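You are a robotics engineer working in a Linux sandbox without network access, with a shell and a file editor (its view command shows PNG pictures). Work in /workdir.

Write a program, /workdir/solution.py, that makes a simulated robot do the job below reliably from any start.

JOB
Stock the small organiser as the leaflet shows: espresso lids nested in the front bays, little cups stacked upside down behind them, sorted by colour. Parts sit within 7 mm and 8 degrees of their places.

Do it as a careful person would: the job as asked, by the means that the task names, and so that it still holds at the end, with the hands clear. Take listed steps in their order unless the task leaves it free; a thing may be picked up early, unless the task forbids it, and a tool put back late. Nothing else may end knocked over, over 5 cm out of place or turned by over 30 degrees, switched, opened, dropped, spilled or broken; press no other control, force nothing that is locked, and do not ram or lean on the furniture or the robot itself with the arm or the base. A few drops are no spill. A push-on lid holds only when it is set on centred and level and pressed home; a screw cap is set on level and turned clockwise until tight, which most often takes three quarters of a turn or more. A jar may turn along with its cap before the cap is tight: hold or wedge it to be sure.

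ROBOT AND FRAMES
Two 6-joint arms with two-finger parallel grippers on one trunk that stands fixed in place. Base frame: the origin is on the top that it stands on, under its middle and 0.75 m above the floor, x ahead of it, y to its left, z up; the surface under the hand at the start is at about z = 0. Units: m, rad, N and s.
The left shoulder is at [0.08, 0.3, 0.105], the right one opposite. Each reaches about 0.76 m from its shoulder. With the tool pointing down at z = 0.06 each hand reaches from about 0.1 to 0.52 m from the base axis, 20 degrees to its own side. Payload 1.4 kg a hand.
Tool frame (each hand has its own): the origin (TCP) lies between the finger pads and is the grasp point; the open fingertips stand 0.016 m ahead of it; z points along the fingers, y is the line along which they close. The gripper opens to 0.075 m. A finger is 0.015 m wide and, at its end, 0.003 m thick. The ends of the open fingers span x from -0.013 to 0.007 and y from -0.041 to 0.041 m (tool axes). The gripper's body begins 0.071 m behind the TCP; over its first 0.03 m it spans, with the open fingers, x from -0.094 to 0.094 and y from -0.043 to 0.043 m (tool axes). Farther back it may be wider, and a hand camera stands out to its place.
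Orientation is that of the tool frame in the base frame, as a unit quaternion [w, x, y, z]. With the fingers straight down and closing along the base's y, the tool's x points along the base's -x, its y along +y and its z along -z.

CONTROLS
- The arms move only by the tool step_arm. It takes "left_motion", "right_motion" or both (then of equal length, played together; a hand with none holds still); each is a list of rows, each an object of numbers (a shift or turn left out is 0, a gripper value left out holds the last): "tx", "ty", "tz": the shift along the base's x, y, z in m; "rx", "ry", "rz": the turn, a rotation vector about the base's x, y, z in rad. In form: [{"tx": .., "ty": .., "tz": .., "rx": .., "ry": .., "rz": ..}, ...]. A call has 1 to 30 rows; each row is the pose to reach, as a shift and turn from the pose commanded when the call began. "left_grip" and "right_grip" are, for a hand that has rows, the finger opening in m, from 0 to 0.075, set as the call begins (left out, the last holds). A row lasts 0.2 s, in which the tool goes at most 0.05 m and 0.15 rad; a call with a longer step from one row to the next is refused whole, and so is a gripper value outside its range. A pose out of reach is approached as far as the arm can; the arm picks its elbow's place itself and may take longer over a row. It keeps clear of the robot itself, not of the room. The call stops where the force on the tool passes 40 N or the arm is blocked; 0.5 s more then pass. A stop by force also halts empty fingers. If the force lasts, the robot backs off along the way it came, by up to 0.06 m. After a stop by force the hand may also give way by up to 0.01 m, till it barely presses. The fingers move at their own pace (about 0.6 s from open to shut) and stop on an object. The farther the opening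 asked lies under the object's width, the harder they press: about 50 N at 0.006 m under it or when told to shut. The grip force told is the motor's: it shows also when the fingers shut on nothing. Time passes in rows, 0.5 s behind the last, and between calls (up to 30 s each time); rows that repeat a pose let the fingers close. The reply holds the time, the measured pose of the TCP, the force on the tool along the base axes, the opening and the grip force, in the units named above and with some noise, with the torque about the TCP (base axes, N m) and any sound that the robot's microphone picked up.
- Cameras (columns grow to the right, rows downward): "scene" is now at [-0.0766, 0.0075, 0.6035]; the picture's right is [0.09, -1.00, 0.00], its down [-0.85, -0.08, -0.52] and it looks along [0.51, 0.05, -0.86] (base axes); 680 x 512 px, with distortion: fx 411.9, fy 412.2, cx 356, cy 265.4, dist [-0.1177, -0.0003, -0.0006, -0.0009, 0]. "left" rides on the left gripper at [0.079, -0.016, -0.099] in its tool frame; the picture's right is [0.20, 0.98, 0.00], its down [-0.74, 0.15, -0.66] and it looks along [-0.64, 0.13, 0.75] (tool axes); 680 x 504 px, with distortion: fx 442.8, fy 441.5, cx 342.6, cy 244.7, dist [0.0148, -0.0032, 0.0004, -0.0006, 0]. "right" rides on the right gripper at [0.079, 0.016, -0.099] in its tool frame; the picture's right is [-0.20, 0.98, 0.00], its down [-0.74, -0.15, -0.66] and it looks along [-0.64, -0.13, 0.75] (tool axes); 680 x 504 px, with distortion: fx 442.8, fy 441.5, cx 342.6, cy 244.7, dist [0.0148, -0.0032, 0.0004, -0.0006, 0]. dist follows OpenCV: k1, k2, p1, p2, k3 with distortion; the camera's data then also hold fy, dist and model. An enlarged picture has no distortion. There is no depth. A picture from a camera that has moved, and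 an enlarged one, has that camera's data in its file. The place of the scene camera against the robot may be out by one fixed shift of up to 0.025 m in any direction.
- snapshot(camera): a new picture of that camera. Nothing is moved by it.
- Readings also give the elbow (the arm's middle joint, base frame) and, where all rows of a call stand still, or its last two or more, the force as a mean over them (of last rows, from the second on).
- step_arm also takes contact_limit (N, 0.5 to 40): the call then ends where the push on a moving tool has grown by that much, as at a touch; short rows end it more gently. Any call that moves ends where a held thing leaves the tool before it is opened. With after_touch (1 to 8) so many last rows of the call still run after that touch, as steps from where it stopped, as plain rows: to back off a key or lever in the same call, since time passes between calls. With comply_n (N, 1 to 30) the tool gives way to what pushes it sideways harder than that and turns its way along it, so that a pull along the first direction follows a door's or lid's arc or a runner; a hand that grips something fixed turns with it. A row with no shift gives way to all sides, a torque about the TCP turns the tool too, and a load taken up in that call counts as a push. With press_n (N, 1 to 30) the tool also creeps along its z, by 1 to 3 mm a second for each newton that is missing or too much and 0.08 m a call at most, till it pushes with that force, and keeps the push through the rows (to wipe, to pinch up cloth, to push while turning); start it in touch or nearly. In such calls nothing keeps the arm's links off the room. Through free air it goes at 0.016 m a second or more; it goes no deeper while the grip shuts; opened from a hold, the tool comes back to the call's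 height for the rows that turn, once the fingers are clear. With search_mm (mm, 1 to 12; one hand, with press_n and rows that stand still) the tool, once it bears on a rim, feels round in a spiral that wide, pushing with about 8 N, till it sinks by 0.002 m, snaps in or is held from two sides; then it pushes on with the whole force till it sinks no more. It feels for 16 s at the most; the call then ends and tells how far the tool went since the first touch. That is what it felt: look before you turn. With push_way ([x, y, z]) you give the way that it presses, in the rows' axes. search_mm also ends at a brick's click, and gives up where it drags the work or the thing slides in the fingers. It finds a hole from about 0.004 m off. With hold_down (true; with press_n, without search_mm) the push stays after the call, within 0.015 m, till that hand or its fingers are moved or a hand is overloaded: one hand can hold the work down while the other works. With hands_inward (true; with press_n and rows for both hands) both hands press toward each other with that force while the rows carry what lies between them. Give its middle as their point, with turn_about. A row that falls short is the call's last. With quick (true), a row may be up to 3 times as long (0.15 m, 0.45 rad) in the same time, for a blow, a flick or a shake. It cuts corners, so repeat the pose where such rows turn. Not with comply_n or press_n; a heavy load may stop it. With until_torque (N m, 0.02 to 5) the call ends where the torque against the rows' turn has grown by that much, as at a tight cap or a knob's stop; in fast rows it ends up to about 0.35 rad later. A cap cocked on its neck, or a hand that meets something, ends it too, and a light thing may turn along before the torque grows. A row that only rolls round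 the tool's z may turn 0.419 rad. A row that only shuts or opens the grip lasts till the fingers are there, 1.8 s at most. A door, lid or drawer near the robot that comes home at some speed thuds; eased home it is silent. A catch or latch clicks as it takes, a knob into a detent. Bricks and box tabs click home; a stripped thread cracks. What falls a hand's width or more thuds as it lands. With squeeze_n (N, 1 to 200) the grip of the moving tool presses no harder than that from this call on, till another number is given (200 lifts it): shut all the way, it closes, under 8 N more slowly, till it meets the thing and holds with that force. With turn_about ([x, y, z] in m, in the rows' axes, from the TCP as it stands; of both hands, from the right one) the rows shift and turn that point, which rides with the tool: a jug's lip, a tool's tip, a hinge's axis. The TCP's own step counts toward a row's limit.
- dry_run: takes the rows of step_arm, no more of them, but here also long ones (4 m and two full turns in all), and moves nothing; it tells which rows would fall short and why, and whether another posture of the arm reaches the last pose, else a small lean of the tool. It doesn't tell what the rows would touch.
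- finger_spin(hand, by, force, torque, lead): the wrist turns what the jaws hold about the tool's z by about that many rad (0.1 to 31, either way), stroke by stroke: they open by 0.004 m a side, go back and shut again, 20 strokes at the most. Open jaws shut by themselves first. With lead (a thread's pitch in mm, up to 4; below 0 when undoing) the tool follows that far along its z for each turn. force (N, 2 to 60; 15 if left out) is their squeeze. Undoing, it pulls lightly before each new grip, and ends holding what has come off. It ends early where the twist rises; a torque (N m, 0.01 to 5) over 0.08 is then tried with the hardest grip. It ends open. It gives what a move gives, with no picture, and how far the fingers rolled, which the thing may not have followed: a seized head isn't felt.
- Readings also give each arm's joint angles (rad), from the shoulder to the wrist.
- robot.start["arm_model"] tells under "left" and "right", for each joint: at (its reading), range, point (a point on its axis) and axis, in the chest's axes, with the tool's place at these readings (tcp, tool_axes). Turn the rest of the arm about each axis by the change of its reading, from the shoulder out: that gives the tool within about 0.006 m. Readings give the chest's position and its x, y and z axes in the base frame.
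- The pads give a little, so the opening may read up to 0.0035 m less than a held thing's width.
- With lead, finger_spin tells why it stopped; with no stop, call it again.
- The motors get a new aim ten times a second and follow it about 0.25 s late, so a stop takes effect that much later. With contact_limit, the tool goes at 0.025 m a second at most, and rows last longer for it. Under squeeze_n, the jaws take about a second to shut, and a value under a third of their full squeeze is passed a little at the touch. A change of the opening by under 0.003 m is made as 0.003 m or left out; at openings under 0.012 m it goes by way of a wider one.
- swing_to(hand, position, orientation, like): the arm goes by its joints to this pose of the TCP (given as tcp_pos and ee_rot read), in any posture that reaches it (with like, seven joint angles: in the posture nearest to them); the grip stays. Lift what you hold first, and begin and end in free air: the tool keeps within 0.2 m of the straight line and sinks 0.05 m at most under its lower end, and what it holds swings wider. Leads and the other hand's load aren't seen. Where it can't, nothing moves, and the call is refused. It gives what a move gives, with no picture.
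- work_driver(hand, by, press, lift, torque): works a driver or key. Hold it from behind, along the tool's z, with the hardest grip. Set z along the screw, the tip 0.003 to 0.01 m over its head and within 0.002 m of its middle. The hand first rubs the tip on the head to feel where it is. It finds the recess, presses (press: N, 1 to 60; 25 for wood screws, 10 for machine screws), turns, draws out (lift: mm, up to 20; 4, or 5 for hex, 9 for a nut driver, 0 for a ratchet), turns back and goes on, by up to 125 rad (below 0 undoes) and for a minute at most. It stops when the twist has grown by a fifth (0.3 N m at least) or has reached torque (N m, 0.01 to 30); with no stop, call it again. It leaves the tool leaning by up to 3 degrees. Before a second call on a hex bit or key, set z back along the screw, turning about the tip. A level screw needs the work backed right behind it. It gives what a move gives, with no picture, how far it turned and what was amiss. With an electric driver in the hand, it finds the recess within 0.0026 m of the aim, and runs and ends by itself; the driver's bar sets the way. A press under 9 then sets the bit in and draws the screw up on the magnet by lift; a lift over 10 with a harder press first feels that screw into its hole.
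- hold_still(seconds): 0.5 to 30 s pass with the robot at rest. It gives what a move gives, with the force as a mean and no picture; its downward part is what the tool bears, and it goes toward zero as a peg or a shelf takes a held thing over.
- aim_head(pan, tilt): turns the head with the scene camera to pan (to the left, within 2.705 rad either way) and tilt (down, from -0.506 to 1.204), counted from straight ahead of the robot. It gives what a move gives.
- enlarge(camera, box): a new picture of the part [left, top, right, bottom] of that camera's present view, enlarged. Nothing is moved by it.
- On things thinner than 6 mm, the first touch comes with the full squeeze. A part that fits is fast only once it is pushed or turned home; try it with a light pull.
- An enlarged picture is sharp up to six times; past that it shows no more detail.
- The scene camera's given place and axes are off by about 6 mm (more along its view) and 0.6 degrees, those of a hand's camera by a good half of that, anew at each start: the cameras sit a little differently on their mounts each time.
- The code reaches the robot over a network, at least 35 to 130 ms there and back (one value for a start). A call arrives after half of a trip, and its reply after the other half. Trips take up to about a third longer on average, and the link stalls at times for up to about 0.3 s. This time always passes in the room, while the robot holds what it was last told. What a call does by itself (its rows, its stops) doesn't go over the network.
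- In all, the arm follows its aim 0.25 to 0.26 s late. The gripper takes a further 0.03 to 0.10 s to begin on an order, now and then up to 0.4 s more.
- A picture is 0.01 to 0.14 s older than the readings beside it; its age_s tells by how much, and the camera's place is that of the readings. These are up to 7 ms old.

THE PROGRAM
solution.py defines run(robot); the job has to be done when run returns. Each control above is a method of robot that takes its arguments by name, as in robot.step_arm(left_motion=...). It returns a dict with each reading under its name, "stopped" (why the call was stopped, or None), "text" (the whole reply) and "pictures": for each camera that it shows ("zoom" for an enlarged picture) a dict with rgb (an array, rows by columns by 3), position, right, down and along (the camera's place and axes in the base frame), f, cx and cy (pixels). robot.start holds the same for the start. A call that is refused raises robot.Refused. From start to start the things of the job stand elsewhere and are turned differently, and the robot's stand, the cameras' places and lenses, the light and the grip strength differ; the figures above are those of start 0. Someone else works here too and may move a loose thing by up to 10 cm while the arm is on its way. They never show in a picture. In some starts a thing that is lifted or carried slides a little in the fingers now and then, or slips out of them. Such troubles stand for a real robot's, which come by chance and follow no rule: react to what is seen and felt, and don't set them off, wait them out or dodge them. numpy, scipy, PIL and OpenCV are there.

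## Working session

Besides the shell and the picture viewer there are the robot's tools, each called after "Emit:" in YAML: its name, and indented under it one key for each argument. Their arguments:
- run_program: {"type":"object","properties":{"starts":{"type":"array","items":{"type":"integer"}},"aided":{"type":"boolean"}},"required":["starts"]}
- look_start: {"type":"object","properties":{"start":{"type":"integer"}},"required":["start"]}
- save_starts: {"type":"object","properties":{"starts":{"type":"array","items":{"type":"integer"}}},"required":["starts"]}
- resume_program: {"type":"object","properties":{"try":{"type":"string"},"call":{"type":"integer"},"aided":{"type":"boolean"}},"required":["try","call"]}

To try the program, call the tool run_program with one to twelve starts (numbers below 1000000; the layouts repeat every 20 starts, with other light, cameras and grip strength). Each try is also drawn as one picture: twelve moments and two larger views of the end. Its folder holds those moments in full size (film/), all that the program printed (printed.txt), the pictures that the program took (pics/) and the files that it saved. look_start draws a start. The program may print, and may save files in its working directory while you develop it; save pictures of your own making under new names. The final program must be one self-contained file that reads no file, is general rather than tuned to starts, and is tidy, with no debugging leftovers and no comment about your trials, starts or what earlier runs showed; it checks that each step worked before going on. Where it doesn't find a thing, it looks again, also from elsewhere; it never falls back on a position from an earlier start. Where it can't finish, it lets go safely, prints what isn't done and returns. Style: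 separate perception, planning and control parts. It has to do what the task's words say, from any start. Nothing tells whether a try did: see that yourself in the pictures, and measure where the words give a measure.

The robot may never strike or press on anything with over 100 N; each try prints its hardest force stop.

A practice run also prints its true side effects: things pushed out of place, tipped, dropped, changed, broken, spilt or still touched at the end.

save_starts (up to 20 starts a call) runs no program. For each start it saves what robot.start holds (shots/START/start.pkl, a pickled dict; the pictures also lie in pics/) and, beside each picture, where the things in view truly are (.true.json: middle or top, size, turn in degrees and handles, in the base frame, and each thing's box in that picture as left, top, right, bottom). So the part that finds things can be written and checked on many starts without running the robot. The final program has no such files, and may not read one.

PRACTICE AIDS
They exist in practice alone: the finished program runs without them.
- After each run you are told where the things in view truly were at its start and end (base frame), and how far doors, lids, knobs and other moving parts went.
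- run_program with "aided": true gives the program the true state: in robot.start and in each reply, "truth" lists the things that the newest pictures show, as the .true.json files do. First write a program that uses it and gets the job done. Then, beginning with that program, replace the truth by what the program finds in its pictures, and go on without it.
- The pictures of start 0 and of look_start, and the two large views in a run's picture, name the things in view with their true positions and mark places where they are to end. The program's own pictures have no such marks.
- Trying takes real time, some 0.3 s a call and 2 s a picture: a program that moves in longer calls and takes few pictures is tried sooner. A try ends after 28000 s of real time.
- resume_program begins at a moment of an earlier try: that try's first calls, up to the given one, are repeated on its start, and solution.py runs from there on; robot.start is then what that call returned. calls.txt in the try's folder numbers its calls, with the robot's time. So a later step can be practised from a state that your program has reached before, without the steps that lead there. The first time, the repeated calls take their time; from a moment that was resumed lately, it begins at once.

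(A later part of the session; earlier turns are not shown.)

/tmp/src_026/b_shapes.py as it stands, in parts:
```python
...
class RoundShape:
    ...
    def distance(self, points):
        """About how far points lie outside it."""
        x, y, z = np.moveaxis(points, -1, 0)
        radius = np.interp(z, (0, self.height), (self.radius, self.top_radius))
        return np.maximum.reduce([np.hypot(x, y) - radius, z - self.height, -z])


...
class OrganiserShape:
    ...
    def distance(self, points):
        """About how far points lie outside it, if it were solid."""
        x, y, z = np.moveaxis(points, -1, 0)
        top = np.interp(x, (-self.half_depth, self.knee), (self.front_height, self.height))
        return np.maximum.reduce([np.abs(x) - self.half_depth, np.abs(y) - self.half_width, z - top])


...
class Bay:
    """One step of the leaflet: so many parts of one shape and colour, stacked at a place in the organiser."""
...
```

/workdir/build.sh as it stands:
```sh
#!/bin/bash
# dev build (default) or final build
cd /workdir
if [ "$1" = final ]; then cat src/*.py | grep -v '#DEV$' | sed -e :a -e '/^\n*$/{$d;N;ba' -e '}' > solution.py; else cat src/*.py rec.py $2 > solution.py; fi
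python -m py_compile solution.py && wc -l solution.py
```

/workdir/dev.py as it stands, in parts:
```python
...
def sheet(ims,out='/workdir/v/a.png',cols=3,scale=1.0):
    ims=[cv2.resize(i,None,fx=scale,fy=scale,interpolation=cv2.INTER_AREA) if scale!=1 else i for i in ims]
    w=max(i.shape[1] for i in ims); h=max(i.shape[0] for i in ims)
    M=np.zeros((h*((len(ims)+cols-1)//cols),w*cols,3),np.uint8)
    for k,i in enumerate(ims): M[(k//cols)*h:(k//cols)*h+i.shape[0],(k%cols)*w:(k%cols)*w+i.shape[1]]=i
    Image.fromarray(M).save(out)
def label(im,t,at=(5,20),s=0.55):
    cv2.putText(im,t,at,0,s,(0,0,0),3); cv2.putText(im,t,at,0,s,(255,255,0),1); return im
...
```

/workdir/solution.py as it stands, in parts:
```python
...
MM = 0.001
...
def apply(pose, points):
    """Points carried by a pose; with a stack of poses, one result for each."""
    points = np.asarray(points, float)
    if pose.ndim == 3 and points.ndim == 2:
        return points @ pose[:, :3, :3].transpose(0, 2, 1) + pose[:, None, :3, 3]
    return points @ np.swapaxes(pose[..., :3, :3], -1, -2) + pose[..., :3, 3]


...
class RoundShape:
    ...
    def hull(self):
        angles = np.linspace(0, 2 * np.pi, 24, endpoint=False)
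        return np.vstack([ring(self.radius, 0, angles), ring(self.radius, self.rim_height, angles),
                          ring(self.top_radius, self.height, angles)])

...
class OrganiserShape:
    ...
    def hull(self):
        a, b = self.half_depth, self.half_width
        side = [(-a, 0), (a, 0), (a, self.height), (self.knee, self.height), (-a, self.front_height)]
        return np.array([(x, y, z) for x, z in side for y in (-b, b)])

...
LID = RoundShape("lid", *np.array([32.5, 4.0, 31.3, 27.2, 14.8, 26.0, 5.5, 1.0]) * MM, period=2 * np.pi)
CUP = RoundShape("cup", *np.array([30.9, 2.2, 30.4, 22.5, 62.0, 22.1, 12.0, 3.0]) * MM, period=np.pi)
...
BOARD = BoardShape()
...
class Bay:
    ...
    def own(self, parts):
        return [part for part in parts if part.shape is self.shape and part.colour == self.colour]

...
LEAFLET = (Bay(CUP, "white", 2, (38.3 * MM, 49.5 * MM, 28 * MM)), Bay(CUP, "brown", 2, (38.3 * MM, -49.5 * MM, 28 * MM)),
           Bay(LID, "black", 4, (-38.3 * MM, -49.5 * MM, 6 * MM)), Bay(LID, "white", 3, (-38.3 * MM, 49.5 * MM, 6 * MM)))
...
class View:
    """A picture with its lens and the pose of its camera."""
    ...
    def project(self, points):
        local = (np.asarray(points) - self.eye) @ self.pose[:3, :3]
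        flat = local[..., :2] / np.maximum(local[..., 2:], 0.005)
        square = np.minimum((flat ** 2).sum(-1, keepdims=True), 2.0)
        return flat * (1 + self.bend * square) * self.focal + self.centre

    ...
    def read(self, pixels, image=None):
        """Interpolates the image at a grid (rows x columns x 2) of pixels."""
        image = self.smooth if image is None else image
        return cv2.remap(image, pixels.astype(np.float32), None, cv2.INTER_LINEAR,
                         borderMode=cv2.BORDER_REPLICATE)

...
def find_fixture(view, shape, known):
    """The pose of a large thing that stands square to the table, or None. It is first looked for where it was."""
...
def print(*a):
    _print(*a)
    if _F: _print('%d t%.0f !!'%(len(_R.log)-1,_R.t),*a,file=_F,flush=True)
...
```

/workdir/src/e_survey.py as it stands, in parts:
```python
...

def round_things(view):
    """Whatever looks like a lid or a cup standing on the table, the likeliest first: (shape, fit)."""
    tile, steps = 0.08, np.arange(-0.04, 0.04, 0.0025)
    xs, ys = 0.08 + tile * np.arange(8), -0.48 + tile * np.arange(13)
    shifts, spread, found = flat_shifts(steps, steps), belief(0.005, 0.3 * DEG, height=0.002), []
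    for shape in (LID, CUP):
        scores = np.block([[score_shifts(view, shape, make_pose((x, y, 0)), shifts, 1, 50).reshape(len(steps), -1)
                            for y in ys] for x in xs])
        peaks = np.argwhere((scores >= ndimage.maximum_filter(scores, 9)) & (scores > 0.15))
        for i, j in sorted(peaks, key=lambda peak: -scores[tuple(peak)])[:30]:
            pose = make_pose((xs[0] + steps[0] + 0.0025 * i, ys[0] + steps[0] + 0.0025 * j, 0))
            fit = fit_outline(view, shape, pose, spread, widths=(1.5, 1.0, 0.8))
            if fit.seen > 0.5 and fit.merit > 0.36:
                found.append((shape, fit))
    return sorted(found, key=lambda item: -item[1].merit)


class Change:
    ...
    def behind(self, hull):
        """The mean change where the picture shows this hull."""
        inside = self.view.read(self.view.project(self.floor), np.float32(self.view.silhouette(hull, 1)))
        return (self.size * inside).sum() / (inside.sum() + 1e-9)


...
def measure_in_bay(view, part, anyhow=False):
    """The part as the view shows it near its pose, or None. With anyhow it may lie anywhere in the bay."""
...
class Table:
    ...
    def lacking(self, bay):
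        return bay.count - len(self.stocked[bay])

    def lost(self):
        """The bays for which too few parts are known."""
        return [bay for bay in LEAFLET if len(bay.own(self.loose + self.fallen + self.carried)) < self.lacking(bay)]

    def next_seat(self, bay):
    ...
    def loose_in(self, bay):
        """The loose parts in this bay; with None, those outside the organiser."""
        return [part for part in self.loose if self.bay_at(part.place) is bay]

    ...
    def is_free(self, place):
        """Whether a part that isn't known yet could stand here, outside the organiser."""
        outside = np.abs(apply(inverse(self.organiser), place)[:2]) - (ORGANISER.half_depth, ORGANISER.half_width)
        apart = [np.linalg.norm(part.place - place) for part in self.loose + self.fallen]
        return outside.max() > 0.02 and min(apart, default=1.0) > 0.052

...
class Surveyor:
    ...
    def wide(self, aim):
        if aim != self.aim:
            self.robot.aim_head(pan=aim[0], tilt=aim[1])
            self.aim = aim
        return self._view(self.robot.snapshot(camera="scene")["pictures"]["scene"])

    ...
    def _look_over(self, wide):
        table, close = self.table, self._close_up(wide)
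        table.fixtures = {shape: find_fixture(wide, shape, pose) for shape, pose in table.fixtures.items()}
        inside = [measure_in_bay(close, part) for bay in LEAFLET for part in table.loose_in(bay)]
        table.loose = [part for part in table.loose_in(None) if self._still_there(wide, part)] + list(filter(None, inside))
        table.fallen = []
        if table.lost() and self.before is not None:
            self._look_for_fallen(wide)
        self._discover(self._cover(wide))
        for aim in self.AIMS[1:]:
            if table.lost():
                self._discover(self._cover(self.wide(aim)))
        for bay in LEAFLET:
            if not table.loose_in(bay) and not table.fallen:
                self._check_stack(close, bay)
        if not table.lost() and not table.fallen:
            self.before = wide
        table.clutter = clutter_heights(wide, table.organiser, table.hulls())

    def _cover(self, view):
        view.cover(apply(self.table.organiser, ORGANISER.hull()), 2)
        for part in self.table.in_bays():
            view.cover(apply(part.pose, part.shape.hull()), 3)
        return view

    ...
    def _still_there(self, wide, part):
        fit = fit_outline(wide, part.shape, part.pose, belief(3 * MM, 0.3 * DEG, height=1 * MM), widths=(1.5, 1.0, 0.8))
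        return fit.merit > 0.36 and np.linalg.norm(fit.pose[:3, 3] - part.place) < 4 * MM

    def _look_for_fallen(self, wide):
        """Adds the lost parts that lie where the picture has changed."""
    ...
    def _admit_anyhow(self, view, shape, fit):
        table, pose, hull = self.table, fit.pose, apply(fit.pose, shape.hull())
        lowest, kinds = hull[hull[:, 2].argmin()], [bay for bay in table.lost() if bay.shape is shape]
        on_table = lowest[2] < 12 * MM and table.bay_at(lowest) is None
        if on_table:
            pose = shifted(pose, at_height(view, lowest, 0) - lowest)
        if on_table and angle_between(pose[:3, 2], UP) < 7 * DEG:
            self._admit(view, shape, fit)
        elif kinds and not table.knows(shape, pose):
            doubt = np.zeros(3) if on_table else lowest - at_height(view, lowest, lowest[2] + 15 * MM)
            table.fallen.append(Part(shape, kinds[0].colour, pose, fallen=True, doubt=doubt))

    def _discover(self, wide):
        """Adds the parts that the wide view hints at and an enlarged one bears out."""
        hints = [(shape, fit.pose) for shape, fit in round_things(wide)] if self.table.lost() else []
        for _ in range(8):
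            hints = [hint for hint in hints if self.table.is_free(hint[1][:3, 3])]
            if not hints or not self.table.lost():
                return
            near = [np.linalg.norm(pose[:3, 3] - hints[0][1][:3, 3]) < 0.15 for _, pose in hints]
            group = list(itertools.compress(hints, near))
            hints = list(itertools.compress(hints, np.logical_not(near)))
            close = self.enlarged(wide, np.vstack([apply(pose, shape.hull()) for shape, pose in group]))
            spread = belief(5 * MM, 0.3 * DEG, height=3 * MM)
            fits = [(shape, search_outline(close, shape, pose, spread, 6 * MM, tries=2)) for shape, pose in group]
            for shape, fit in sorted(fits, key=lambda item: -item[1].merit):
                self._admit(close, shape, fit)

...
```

```bash
cd /workdir; grep -H 'fallen' runs/02[2-5]*/dev.txt | sed 's/runs.//; s/.dev.txt//; s/np.float32//' | awk '{print}' | grep -v "merit': (\?-\?0\.[0-3]" | cut -c1-170 | head -70; grep -l 'fallen_0\|fallen.all' *.py
```

```text
022_start49:3 t0 fallen s0.49 v1.00 {'shape': 'cup', 'spot': array([0.4, 0.1, 0. ]), 'at': array([0.3, 0.1, 0. ]), 'tilt': 114, 'low': -3}
022_start49:4 t0 fallen s0.82 v1.00 {'shape': 'lid', 'spot': array([0.3, 0.1, 0. ]), 'at': array([0.3, 0.1, 0. ]), 'tilt': 179, 'low': -1}
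022_start49:36 t838 fallen s0.77 v1.00 {'shape': 'lid', 'spot': array([0.1, 0. , 0. ]), 'at': array([0.1, 0. , 0. ]), 'tilt': 180, 'low': -1}
022_start49:58 t890 fallen s0.80 v1.00 {'shape': 'lid', 'spot': array([0.4, 0.1, 0. ]), 'at': array([0.4, 0.1, 0. ]), 'tilt': 179, 'low': -1}
022_start49:74 t926 fallen s0.80 v1.00 {'shape': 'lid', 'spot': array([0.4, 0.1, 0. ]), 'at': array([0.4, 0.1, 0. ]), 'tilt': 179, 'low': -1}
022_start49:103 t990 fallen s0.76 v1.00 {'shape': 'lid', 'spot': array([0.1, 0. , 0. ]), 'at': array([0.1, 0. , 0. ]), 'tilt': 180, 'low': -1}
022_start49:134 t1053 fallen s0.77 v1.00 {'shape': 'lid', 'spot': array([ 0.2, -0.1,  0. ]), 'at': array([ 0.2, -0.1, -0. ]), 'tilt': 178, 'low': -14}
022_start49:163 t1119 fallen s0.77 v1.00 {'shape': 'lid', 'spot': array([0.1, 0. , 0. ]), 'at': array([0.1, 0. , 0. ]), 'tilt': 180, 'low': -1}
022_start49:192 t1184 fallen s0.82 v1.00 {'shape': 'lid', 'spot': array([ 0.1, -0.1,  0. ]), 'at': array([ 0.2, -0.1,  0. ]), 'tilt': 48, 'low': -26}
022_start49:193 t1184 fallen s0.43 v1.00 {'shape': 'lid', 'spot': array([0.2, 0.4, 0. ]), 'at': array([0.2, 0.4, 0. ]), 'tilt': 112, 'low': 1}
022_start49:194 t1184 fallen s0.73 v1.00 {'shape': 'lid', 'spot': array([0.1, 0.4, 0. ]), 'at': array([0.1, 0.3, 0.1]), 'tilt': 121, 'low': 41}
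022_start49:218 t1244 fallen s0.72 v1.00 {'shape': 'lid', 'spot': array([0.2, 0. , 0. ]), 'at': array([ 0.2,  0. , -0. ]), 'tilt': 4, 'low': -12}
022_start49:219 t1244 fallen s0.51 v1.00 {'shape': 'cup', 'spot': array([ 0.3, -0.2,  0. ]), 'at': array([ 0.3, -0.2,  0. ]), 'tilt': 74, 'low': -5}
022_start49:220 t1244 fallen s0.82 v1.00 {'shape': 'lid', 'spot': array([ 0.1, -0.1,  0. ]), 'at': array([ 0.2, -0.1,  0. ]), 'tilt': 48, 'low': -26}
022_start49:263 t1320 fallen s0.16 v1.00 {'shape': 'lid', 'spot': array([0.2, 0. , 0. ]), 'at': array([0.2, 0. , 0. ]), 'tilt': 90, 'low': 2}
022_start49:264 t1320 fallen s0.72 v1.00 {'shape': 'lid', 'spot': array([ 0.3, -0. ,  0. ]), 'at': array([ 0.3, -0. ,  0. ]), 'tilt': 5, 'low': -3}
022_start49:265 t1320 fallen s0.58 v1.00 {'shape': 'lid', 'spot': array([0.5, 0.4, 0. ]), 'at': array([0.5, 0.4, 0. ]), 'tilt': 133, 'low': -1}
022_start49:268 t1320 fallen s0.17 v1.00 {'shape': 'lid', 'spot': array([0.2, 0. , 0. ]), 'at': array([0.2, 0. , 0. ]), 'tilt': 91, 'low': 2}
022_start49:269 t1320 fallen s0.72 v1.00 {'shape': 'lid', 'spot': array([ 0.3, -0. ,  0. ]), 'at': array([ 0.3, -0. ,  0. ]), 'tilt': 5, 'low': -3}
022_start49:270 t1320 fallen s0.44 v1.00 {'shape': 'lid', 'spot': array([0.7, 0.4, 0. ]), 'at': array([0.7, 0.4, 0. ]), 'tilt': 99, 'low': 8}
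022_start49:271 t1320 fallen s0.79 v1.00 {'shape': 'lid', 'spot': array([ 0.3, -0.1,  0. ]), 'at': array([ 0.3, -0.1, -0. ]), 'tilt': 3, 'low': -17}
022_start49:274 t1320 fallen s0.17 v1.00 {'shape': 'lid', 'spot': array([0.2, 0. , 0. ]), 'at': array([0.2, 0. , 0. ]), 'tilt': 93, 'low': 2}
022_start49:275 t1320 fallen s0.72 v1.00 {'shape': 'lid', 'spot': array([ 0.3, -0. ,  0. ]), 'at': array([ 0.3, -0. ,  0. ]), 'tilt': 5, 'low': -3}
022_start49:276 t1320 fallen s0.46 v1.00 {'shape': 'lid', 'spot': array([0.7, 0.4, 0. ]), 'at': array([0.7, 0.4, 0. ]), 'tilt': 99, 'low': 5}
022_start49:277 t1320 fallen s0.78 v1.00 {'shape': 'lid', 'spot': array([ 0.3, -0.1,  0. ]), 'at': array([ 0.3, -0.1, -0. ]), 'tilt': 3, 'low': -17}
022_start49:280 t1320 fallen s0.16 v1.00 {'shape': 'lid', 'spot': array([0.2, 0. , 0. ]), 'at': array([ 0.2, -0. ,  0. ]), 'tilt': 89, 'low': 12}
022_start49:281 t1320 fallen s0.73 v1.00 {'shape': 'lid', 'spot': array([ 0.3, -0. ,  0. ]), 'at': array([ 0.3, -0. ,  0. ]), 'tilt': 5, 'low': -3}
022_start49:282 t1320 fallen s0.53 v1.00 {'shape': 'lid', 'spot': array([0.7, 0.4, 0. ]), 'at': array([0.6, 0.4, 0. ]), 'tilt': 83, 'low': 7}
022_start49:285 t1320 fallen s0.16 v1.00 {'shape': 'lid', 'spot': array([0.2, 0. , 0. ]), 'at': array([0.2, 0. , 0. ]), 'tilt': 90, 'low': 1}
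022_start49:286 t1320 fallen s0.72 v1.00 {'shape': 'lid', 'spot': array([ 0.3, -0. ,  0. ]), 'at': array([ 0.3, -0. ,  0. ]), 'tilt': 5, 'low': -3}
022_start49:287 t1320 fallen s0.46 v1.00 {'shape': 'lid', 'spot': array([0.7, 0.4, 0. ]), 'at': array([0.7, 0.4, 0. ]), 'tilt': 84, 'low': 8}
022_start49:288 t1320 fallen s0.78 v1.00 {'shape': 'lid', 'spot': array([ 0.3, -0.1,  0. ]), 'at': array([ 0.3, -0.1, -0. ]), 'tilt': 3, 'low': -17}
022_start49:291 t1320 fallen s0.17 v1.00 {'shape': 'lid', 'spot': array([0.2, 0. , 0. ]), 'at': array([ 0.2, -0. ,  0. ]), 'tilt': 90, 'low': -6}
022_start49:292 t1320 fallen s0.72 v1.00 {'shape': 'lid', 'spot': array([ 0.3, -0. ,  0. ]), 'at': array([ 0.3, -0. ,  0. ]), 'tilt': 5, 'low': -3}
022_start49:293 t1320 fallen s0.46 v1.00 {'shape': 'lid', 'spot': array([0.7, 0.4, 0. ]), 'at': array([0.7, 0.4, 0. ]), 'tilt': 99, 'low': 6}
022_start49:294 t1320 fallen s0.79 v1.00 {'shape': 'lid', 'spot': array([ 0.3, -0.1,  0. ]), 'at': array([ 0.3, -0.1, -0. ]), 'tilt': 3, 'low': -18}
022_start49:297 t1320 fallen s0.17 v1.00 {'shape': 'lid', 'spot': array([0.2, 0. , 0. ]), 'at': array([0.1, 0. , 0. ]), 'tilt': 87, 'low': -6}
022_start49:298 t1320 fallen s0.72 v1.00 {'shape': 'lid', 'spot': array([ 0.3, -0. ,  0. ]), 'at': array([ 0.3, -0. ,  0. ]), 'tilt': 5, 'low': -3}
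022_start49:299 t1320 fallen s0.52 v1.00 {'shape': 'lid', 'spot': array([0.7, 0.4, 0. ]), 'at': array([0.6, 0.4, 0. ]), 'tilt': 83, 'low': 5}
024_start42:55 t93 fallen s0.70 v1.00 {'shape': 'lid', 'spot': array([0.2, 0.2, 0. ]), 'at': array([0.2, 0.2, 0.1]), 'tilt': 71, 'low': 42}
024_start42:72 t124 fallen s0.69 v1.00 {'shape': 'lid', 'spot': array([0.2, 0.2, 0. ]), 'at': array([0.2, 0.2, 0.1]), 'tilt': 71, 'low': 40}
024_start42:88 t158 fallen s0.59 v1.00 {'shape': 'lid', 'spot': array([0.2, 0.2, 0. ]), 'at': array([0.2, 0.2, 0.1]), 'tilt': 108, 'low': 24}
024_start42:96 t181 fallen s0.69 v1.00 {'shape': 'lid', 'spot': array([0.2, 0.2, 0. ]), 'at': array([0.2, 0.2, 0.1]), 'tilt': 71, 'low': 41}
024_start42:121 t230 fallen s0.20 v1.00 {'shape': 'cup', 'spot': array([0.3, 0.1, 0. ]), 'at': array([0.3, 0.1, 0. ]), 'tilt': 135, 'low': 11}
024_start42:122 t230 fallen s0.82 v1.00 {'shape': 'lid', 'spot': array([0.3, 0.2, 0. ]), 'at': array([0.3, 0.2, 0. ]), 'tilt': 1, 'low': -6}
024_start44:58 t98 fallen s0.54 v1.00 {'shape': 'cup', 'spot': array([ 0.3, -0.2,  0. ]), 'at': array([ 0.3, -0.2,  0. ]), 'tilt': 78, 'low': -3}
024_start44:59 t98 fallen s0.71 v1.00 {'shape': 'lid', 'spot': array([0.2, 0.1, 0. ]), 'at': array([0.1, 0.1, 0. ]), 'tilt': 178, 'low': -8}
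024_start44:98 t162 fallen s0.68 v1.00 {'shape': 'lid', 'spot': array([ 0.1, -0.1,  0. ]), 'at': array([ 0.1, -0.1, -0. ]), 'tilt': 4, 'low': -12}
024_start44:99 t162 !! RESULT fallen 0
024_start44:123 t210 fallen s0.18 v1.00 {'shape': 'lid', 'spot': array([ 0.1, -0.1,  0. ]), 'at': array([ 0.1, -0. ,  0. ]), 'tilt': 74, 'low': 1}
024_start44:124 t210 fallen s0.72 v1.00 {'shape': 'lid', 'spot': array([0.1, 0. , 0. ]), 'at': array([0.1, 0. , 0. ]), 'tilt': 138, 'low': -16}
024_start44:163 t276 fallen s0.75 v1.00 {'shape': 'lid', 'spot': array([ 0.1, -0.1,  0. ]), 'at': array([ 0.1, -0.1,  0. ]), 'tilt': 179, 'low': -1}
024_start44:163 t276 !! RESULT fallen 1
025_start62:52 t81 fallen s0.57 v1.00 {'merit': 0.57, 'shape': 'cup', 'at': array([ 407.5, -203.4,   26. ]), 'tilt': 98, 'low': -1}
025_start62:236 t387 fallen s0.62 v1.00 {'merit': 0.62, 'shape': 'cup', 'at': array([139.6,  -3.9,  26.7]), 'tilt': 179, 'low': -5}
025_start62:266 t442 fallen s0.82 v1.00 {'merit': 0.82, 'shape': 'cup', 'at': array([ 128.6, -123.2,   22.5]), 'tilt': 98, 'low': -4}
025_start62:295 t492 fallen s0.92 v1.00 {'merit': 0.92, 'shape': 'cup', 'at': array([133.5, -53.9,  29.8]), 'tilt': 0, 'low': -1}
025_start62:419 t678 fallen s0.67 v1.00 {'merit': 0.61, 'shape': 'lid', 'at': array([ 324.1, -232.7,    9.8]), 'tilt': 15, 'low': -6}
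025_start62:447 t740 fallen s0.71 v1.00 {'merit': 0.71, 'shape': 'lid', 'at': array([154.2,  18.6,   6.6]), 'tilt': 1, 'low': -2}
025_start62:628 t1009 fallen s0.73 v1.00 {'merit': 0.67, 'shape': 'lid', 'at': array([241.6, -10.2,  29.6]), 'tilt': 59, 'low': -2}
025_start62:657 t1079 fallen s0.62 v1.00 {'merit': 0.62, 'shape': 'lid', 'at': array([357.2, 115.9,   9.8]), 'tilt': 1, 'low': 2}
025_start64:59 t94 fallen s0.68 v1.00 {'merit': 0.62, 'shape': 'cup', 'at': array([ 404. , -145.3,   52. ]), 'tilt': 98, 'low': 25}
025_start64:59 t94 fallen s0.64 v1.00 {'merit': 0.58, 'shape': 'lid', 'at': array([ 357.9, -197.9,   56.3]), 'tilt': 105, 'low': 26}
025_start64:59 t94 fallen s0.55 v1.00 {'merit': (0.4), 'shape': 'cup', 'at': array([ 305.5, -100.2,   70.6]), 'tilt': 128, 'low': 34}
025_start64:93 t222 fallen s0.78 v1.00 {'merit': 0.78, 'shape': 'cup', 'at': array([129.1,  66.5,  28.8]), 'tilt': 2, 'low': -3}
025_start64:119 t257 fallen s0.69 v1.00 {'merit': 0.69, 'shape': 'cup', 'at': array([322.3, -49.3,  29.1]), 'tilt': 96, 'low': 1}
025_start64:147 t326 fallen s0.73 v1.00 {'merit': 0.73, 'shape': 'cup', 'at': array([ 137.8, -142.1,   22.6]), 'tilt': 98, 'low': -4}
025_start64:171 t370 fallen s0.56 v1.00 {'merit': 0.56, 'shape': 'cup', 'at': array([ 136.5, -143.7,   22.8]), 'tilt': 98, 'low': -4}
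025_start64:198 t416 fallen s0.57 v1.00 {'merit': 0.57, 'shape': 'cup', 'at': array([ 135.8, -141.4,   22.8]), 'tilt': 98, 'low': -4}
025_start64:231 t479 fallen s0.52 v1.00 {'merit': 0.52, 'shape': 'cup', 'at': array([ 140.7, -144.8,   23.4]), 'tilt': 97, 'low': -4}
t56.py
t57.py
```

```bash
cd /workdir; python - <<'E'
p='src/e_survey.py'; s=open(p).read()
def sub(a,b):
    global s
    assert s.count(a)==1,(s.count(a),a); s=s.replace(a,b)
sub('''def round_things(view):
    """Whatever looks like a lid or a cup standing on the table, the likeliest first: (shape, fit)."""''',
'''def round_things(view, shapes):
    """Whatever looks like one of these shapes standing on the table, the likeliest first: (shape, fit)."""''')
sub('''    for shape in (LID, CUP):
        scores = np.block(''','''    for shape in shapes:
        scores = np.block(''')
sub('''    def lost(self):
        """The bays for which too few parts are known."""
        return [bay for bay in LEAFLET if len(bay.own(self.loose + self.fallen + self.carried)) < self.lacking(bay)]
''','''    def lost(self, shapes=(LID, CUP)):
        """The bays for which too few parts of these shapes are known."""
        known = self.loose + self.fallen + self.carried
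        return [bay for bay in LEAFLET if bay.shape in shapes and len(bay.own(known)) < self.lacking(bay)]
''')
sub('''        inside = [measure_in_bay(close, part) for bay in LEAFLET for part in table.loose_in(bay)]
        table.loose = [part for part in table.loose_in(None) if self._still_there(wide, part)] + list(filter(None, inside))
        table.fallen = []
        if table.lost() and self.before is not None:
            self._look_for_fallen(wide)
''','''        inside = filter(None, [measure_in_bay(close, part) for bay in LEAFLET for part in table.loose_in(bay)])
        table.loose = [*(part for part in table.loose_in(None) if self._still_there(wide, part)), *inside]
        table.fallen = []
        if self.before is not None:
            # Straight edges may pass for a cup on its side, so a cup is first looked for standing.
            if table.lost([CUP]):
                self._discover(self._cover(self.wide(self.aim)), [CUP])
            if table.lost():
                self._look_for_fallen(wide)
''')
sub("table.loose = [*(part for part in table.loose_in(None) if self._still_there(wide, part)), *inside]","table.loose = [*(part for part in table.loose_in(None) if self._still_there(wide, part)), *inside]")
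sub('''        table, pose, hull = self.table, fit.pose, apply(fit.pose, shape.hull())
        lowest, kinds = hull[hull[:, 2].argmin()], [bay for bay in table.lost() if bay.shape is shape]
''','''        table, pose, hull = self.table, fit.pose, apply(fit.pose, shape.hull())
        lowest, kinds = hull[hull[:, 2].argmin()], table.lost([shape])
''')
sub('''    def _discover(self, wide):
        """Adds the parts that the wide view hints at and an enlarged one bears out."""
        hints = [(shape, fit.pose) for shape, fit in round_things(wide)] if self.table.lost() else []
        for _ in range(8):
            hints = [hint for hint in hints if self.table.is_free(hint[1][:3, 3])]
            if not hints or not self.table.lost():
''','''    def _discover(self, wide, shapes=(LID, CUP)):
        """Adds the standing parts that the wide view hints at and an enlarged one bears out."""
        hints = [(shape, fit.pose) for shape, fit in round_things(wide, shapes)] if self.table.lost(shapes) else []
        for _ in range(8):
            hints = [hint for hint in hints if self.table.is_free(hint[1][:3, 3])]
            if not hints or not self.table.lost(shapes):
''')
open(p,'w').write(s)
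E
./build.sh final; awk 'length>120{print FILENAME": "FNR": "length": "$0}' solution.py; grep -n 'log(\|DEV\|open(\|pickle\|truth' solution.py; python -m pyflakes solution.py 2>&1 | head
```

```text
2103 solution.py
solution.py: 264: 121:         return np.minimum(super().distance(points), np.maximum(to_axes - self.cup_radius, points[..., 2] - self.cup_top))
solution.py: 355: 121: LEAFLET = (Bay(CUP, "white", 2, (38.3 * MM, 49.5 * MM, 28 * MM)), Bay(CUP, "brown", 2, (38.3 * MM, -49.5 * MM, 28 * MM)),
solution.py: 356: 121:            Bay(LID, "black", 4, (-38.3 * MM, -49.5 * MM, 6 * MM)), Bay(LID, "white", 3, (-38.3 * MM, 49.5 * MM, 6 * MM)))
solution.py: 1229: 123:             lacking, jacobians = np.c_[readings[:, :3, 3] - poses[:, :3, 3], turns] * weights, jacobians * weights[:, None]
602:    level = ndimage.gaussian_filter(np.log(colours + 12), (0.7, 1.0, 0), mode=("nearest", "wrap", "nearest"))
638:    level = np.log(colours + 8)
752:        old, new = (view.read(view.project(self.floor), np.log(view.smooth + 20)) for view in (before, now))
827:    level = np.log(cv2.GaussianBlur(view.rgb, (0, 0), 1.5) + 6)
python3.13: No module named pyflakes
```

```bash
cd /workdir; python - <<'E'
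def sub(p,a,b):
    s=open(p).read(); assert s.count(a)==1,(s.count(a),a); open(p,'w').write(s.replace(a,b))
sub('src/b_shapes.py','''        return np.minimum(super().distance(points), np.maximum(to_axes - self.cup_radius, points[..., 2] - self.cup_top))
''','''        to_cups = np.maximum(to_axes - self.cup_radius, points[..., 2] - self.cup_top)
        return np.minimum(super().distance(points), to_cups)
''')
sub('src/b_shapes.py','''LEAFLET = (Bay(CUP, "white", 2, (38.3 * MM, 49.5 * MM, 28 * MM)), Bay(CUP, "brown", 2, (38.3 * MM, -49.5 * MM, 28 * MM)),
           Bay(LID, "black", 4, (-38.3 * MM, -49.5 * MM, 6 * MM)), Bay(LID, "white", 3, (-38.3 * MM, 49.5 * MM, 6 * MM)))
''','''LEAFLET = (Bay(CUP, "white", 2, (38.3 * MM, 49.5 * MM, 28 * MM)),      # back left
           Bay(CUP, "brown", 2, (38.3 * MM, -49.5 * MM, 28 * MM)),     # back right
           Bay(LID, "black", 4, (-38.3 * MM, -49.5 * MM, 6 * MM)),     # front right
           Bay(LID, "white", 3, (-38.3 * MM, 49.5 * MM, 6 * MM)))      # front left
''')
sub('src/f_arm_model.py','''            lacking, jacobians = np.c_[readings[:, :3, 3] - poses[:, :3, 3], turns] * weights, jacobians * weights[:, None]
''','''            lacking = np.c_[readings[:, :3, 3] - poses[:, :3, 3], turns] * weights
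            jacobians = jacobians * weights[:, None]
''')
E
./build.sh final; awk 'length>120{print FNR": "length}' solution.py
python - <<'E'
import ast,re,collections
s=open('/workdir/solution.py').read(); t=ast.parse(s)
names=collections.Counter(re.findall(r'[A-Za-z_]\w*',s))
for n in ast.walk(t):
    if isinstance(n,(ast.FunctionDef,ast.ClassDef)) and names[n.name]<2: print('unused def',n.name)
    if isinstance(n,ast.Name) and isinstance(n.ctx,ast.Store) and names[n.id]<2: print('unused name',n.id,n.lineno)
    if isinstance(n,ast.Attribute) and isinstance(n.ctx,ast.Store) and names[n.attr]<2: print('unused attr',n.attr)
for f in ast.walk(t):
    if isinstance(f,ast.FunctionDef):
        st={n.id for n in ast.walk(f) if isinstance(n,ast.Name) and isinstance(n.ctx,ast.Store)}|{a.arg for a in f.args.args}
        ld={n.id for n in ast.walk(f) if isinstance(n,ast.Name) and isinstance(n.ctx,ast.Load)}
        u=st-ld-{'_','self'}
        if u: print(f.name,f.lineno,u)
E
grep -n '#' solution.py | grep -v '====' | cut -c1-150
```

```text
2107 solution.py
outline 280 {'eye'}
outline 311 {'eye'}
22:# Poses (4 x 4 matrices)
93:# Shapes of the things (each has its origin in the middle of its foot)
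112:    radius: float        # of the rim
114:    cone_radius: float   # of the cone where it leaves the rim
117:    face_radius: float   # of the crease that runs round the top face
118:    pitch: float         # from one to the next in a stack
119:    play: float          # how far beside the one below it still drops into place
120:    period: float        # the turn after which it looks the same again
199:    cross_height: float = 48.0 * MM    # of the wall between the front and the back bays
200:    middle_drop: float = 3.0 * MM      # of the wall between the left and the right bays, below the sides
274:    plan_view: tuple = (-194 * MM, -53 * MM, 4 * MM, 119 * MM)    # the leaflet's dark square
297:    # One finger's outline as its hand camera sees it (mm; y counts outward from the pad).
301:    # Two convex pieces that hold the finger.
326:# The marks by which a part's turn is told: the lid's sip hole, and the cup's print
327:# (degrees round the axis and mm above the rim; it repeats after half a turn).
342:    floor: tuple    # its middle
356:LEAFLET = (Bay(CUP, "white", 2, (38.3 * MM, 49.5 * MM, 28 * MM)),      # back left
357:           Bay(CUP, "brown", 2, (38.3 * MM, -49.5 * MM, 28 * MM)),     # back right
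358:           Bay(LID, "black", 4, (-38.3 * MM, -49.5 * MM, 6 * MM)),     # front right
359:           Bay(LID, "white", 3, (-38.3 * MM, 49.5 * MM, 6 * MM)))      # front left
363:# Perception: pictures, and outlines fitted to their edges
466:    support: float      # how well edges back the part of the outline that is in view, 0 to 1
467:    seen: float         # the share of the outline that is in view
468:    spread: np.ndarray  # covariance of the pose
553:# Perception: colours and marks of the parts
666:# Perception: the whole table in the scene camera
679:    pose: np.ndarray            # its yaw is that of the part's mark, unless it has fallen
680:    fallen: bool = False        # it lies in some other way than standing on the table or on a stack
681:    doubt: np.ndarray = None    # how far off a fallen one may be, either way along the scene camera's sight
855:        self.loose = []      # parts that are not known to be in their places, be they in a bay
948:        self.before = None    # the last picture of the table in which no part was amiss
949:        self.lift, self.twist = 0.0, np.eye(3)    # by which the camera's given pose is put right
990:            # Straight edges may pass for a cup on its side, so a cup is first looked for standing.
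1119:# Planning: the arm's kinematics, and how far its readings are out
1153:    ELBOW = 2    # the joint that reads 0 with the arm stretched out
1165:        # The arm is parked out of the scene camera's sight, and comes to the work by way of its gate.
1261:# Planning: room for the gripper, grasps and routes
1268:EXTRA_LEAN = 0.12    # of the tool, as a share of the tilt of the part that it rolls upright
1269:STANDOFF = make_pose((22 * MM, 0, -75 * MM))    # from a grasp to where the hand's camera first looks
1275:    tip_height: float    # of the fingertips over the part's foot
1276:    axis_at: float       # where the part's axis crosses the fingers, along the tool's z
1277:    width: float         # of the part where it is held
1278:    opened: float        # the opening with which the fingers come to it
1280:    closing: tuple       # the openings to which they then go in turn
1281:    drop: float          # how far over its seat on another part it is let go
1282:    leans: dict          # of the tool, in degrees, and what speaks against each
1283:    waist: float         # the height on its axis at which a fallen one is pinched
1284:    felt: tuple          # the least grip force with it in the hand, if it is also seen there and if it is not
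1324:    # How far the fingers stand out over the rim's lowest point, before and after the roll.
1396:    hover: float = HOVER    # from this far above, the hand goes straight down
1397:    clear: float = HOVER    # this far above, a held part passes over everything near
1398:    middle: np.ndarray = None    # of the organiser
1417:    grasp: np.ndarray    # the tool in the part's frame
1418:    target: Site         # None where that is settled once the part is in the hand
1453:            # Leaning far over, or facing the robot, the hand's camera would see too little of the organiser.
1553:        # What the part lies on is no higher than its lowest point.
1562:        costs *= 1.0 if site.bay is None else 0.25    # from a bay, it is enough to get it out
1623:# Control: one arm with its gripper and camera
1673:        # A part that gives in the grip may be told as gone while the fingers still bear on it.
1803:        # An outline may also lie well on other edges of the part, but then its mark is not found.
1811:# The job
1816:    PATIENCE = 7      # steps in a row that may fail
1818:    DEMANDS = (0.8, 0.9, 1.0, 1.0, 1.0, np.inf)    # on a part in its bay, by how often it has been found wanting
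1826:        self.away = None       # the arm that isn't at rest
1827:        self.way_out = None    # the height to which it must rise before it may go sideways
1828:        self.held = None       # the move whose part is in the hand
1829:        self.in_hand = None    # that part's pose in the tool
1830:        self.aim = None        # the hand and the tool pose that are being tried
1831:        self.failures = []     # those that did not work
1869:                return True    # what it lay on has to be looked at first
1915:    # ---- Getting about
1956:    # ---- Looking with a hand's camera
2029:    # ---- Handling a part
2066:        if not part.fallen:    # one that had fallen is found anew, with its colour and its mark
```

```bash
cd /workdir; cp solution.py /tmp/sol_027.py; cat > t66.py <<'E'
from dev import *
ims=[]
for k in range(20):
    S=pickle.load(open(f'shots/{k}/start.pkl','rb')); v=View(S['pictures']['scene'])
    p=find_fixture(v,BOARD,None)
    if p is None: ims.append(np.zeros((200,320,3),np.uint8)); continue
    ys,us=np.meshgrid(np.linspace(0.211,-0.211,320),np.linspace(0.25,0,200))
    pts=np.dstack([us*np.sin(BOARD.lean),ys,us*np.cos(BOARD.lean)])
    im=v.read(v.project(apply(p,pts)),v.rgb); im=np.clip(im/np.percentile(im,90)*220,0,255).astype(np.uint8)
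    ims.append(label(np.ascontiguousarray(im),str(k)))
sheet(ims,cols=5)
E
OMP_NUM_THREADS=1 python t66.py
```

```text
(no output)
```

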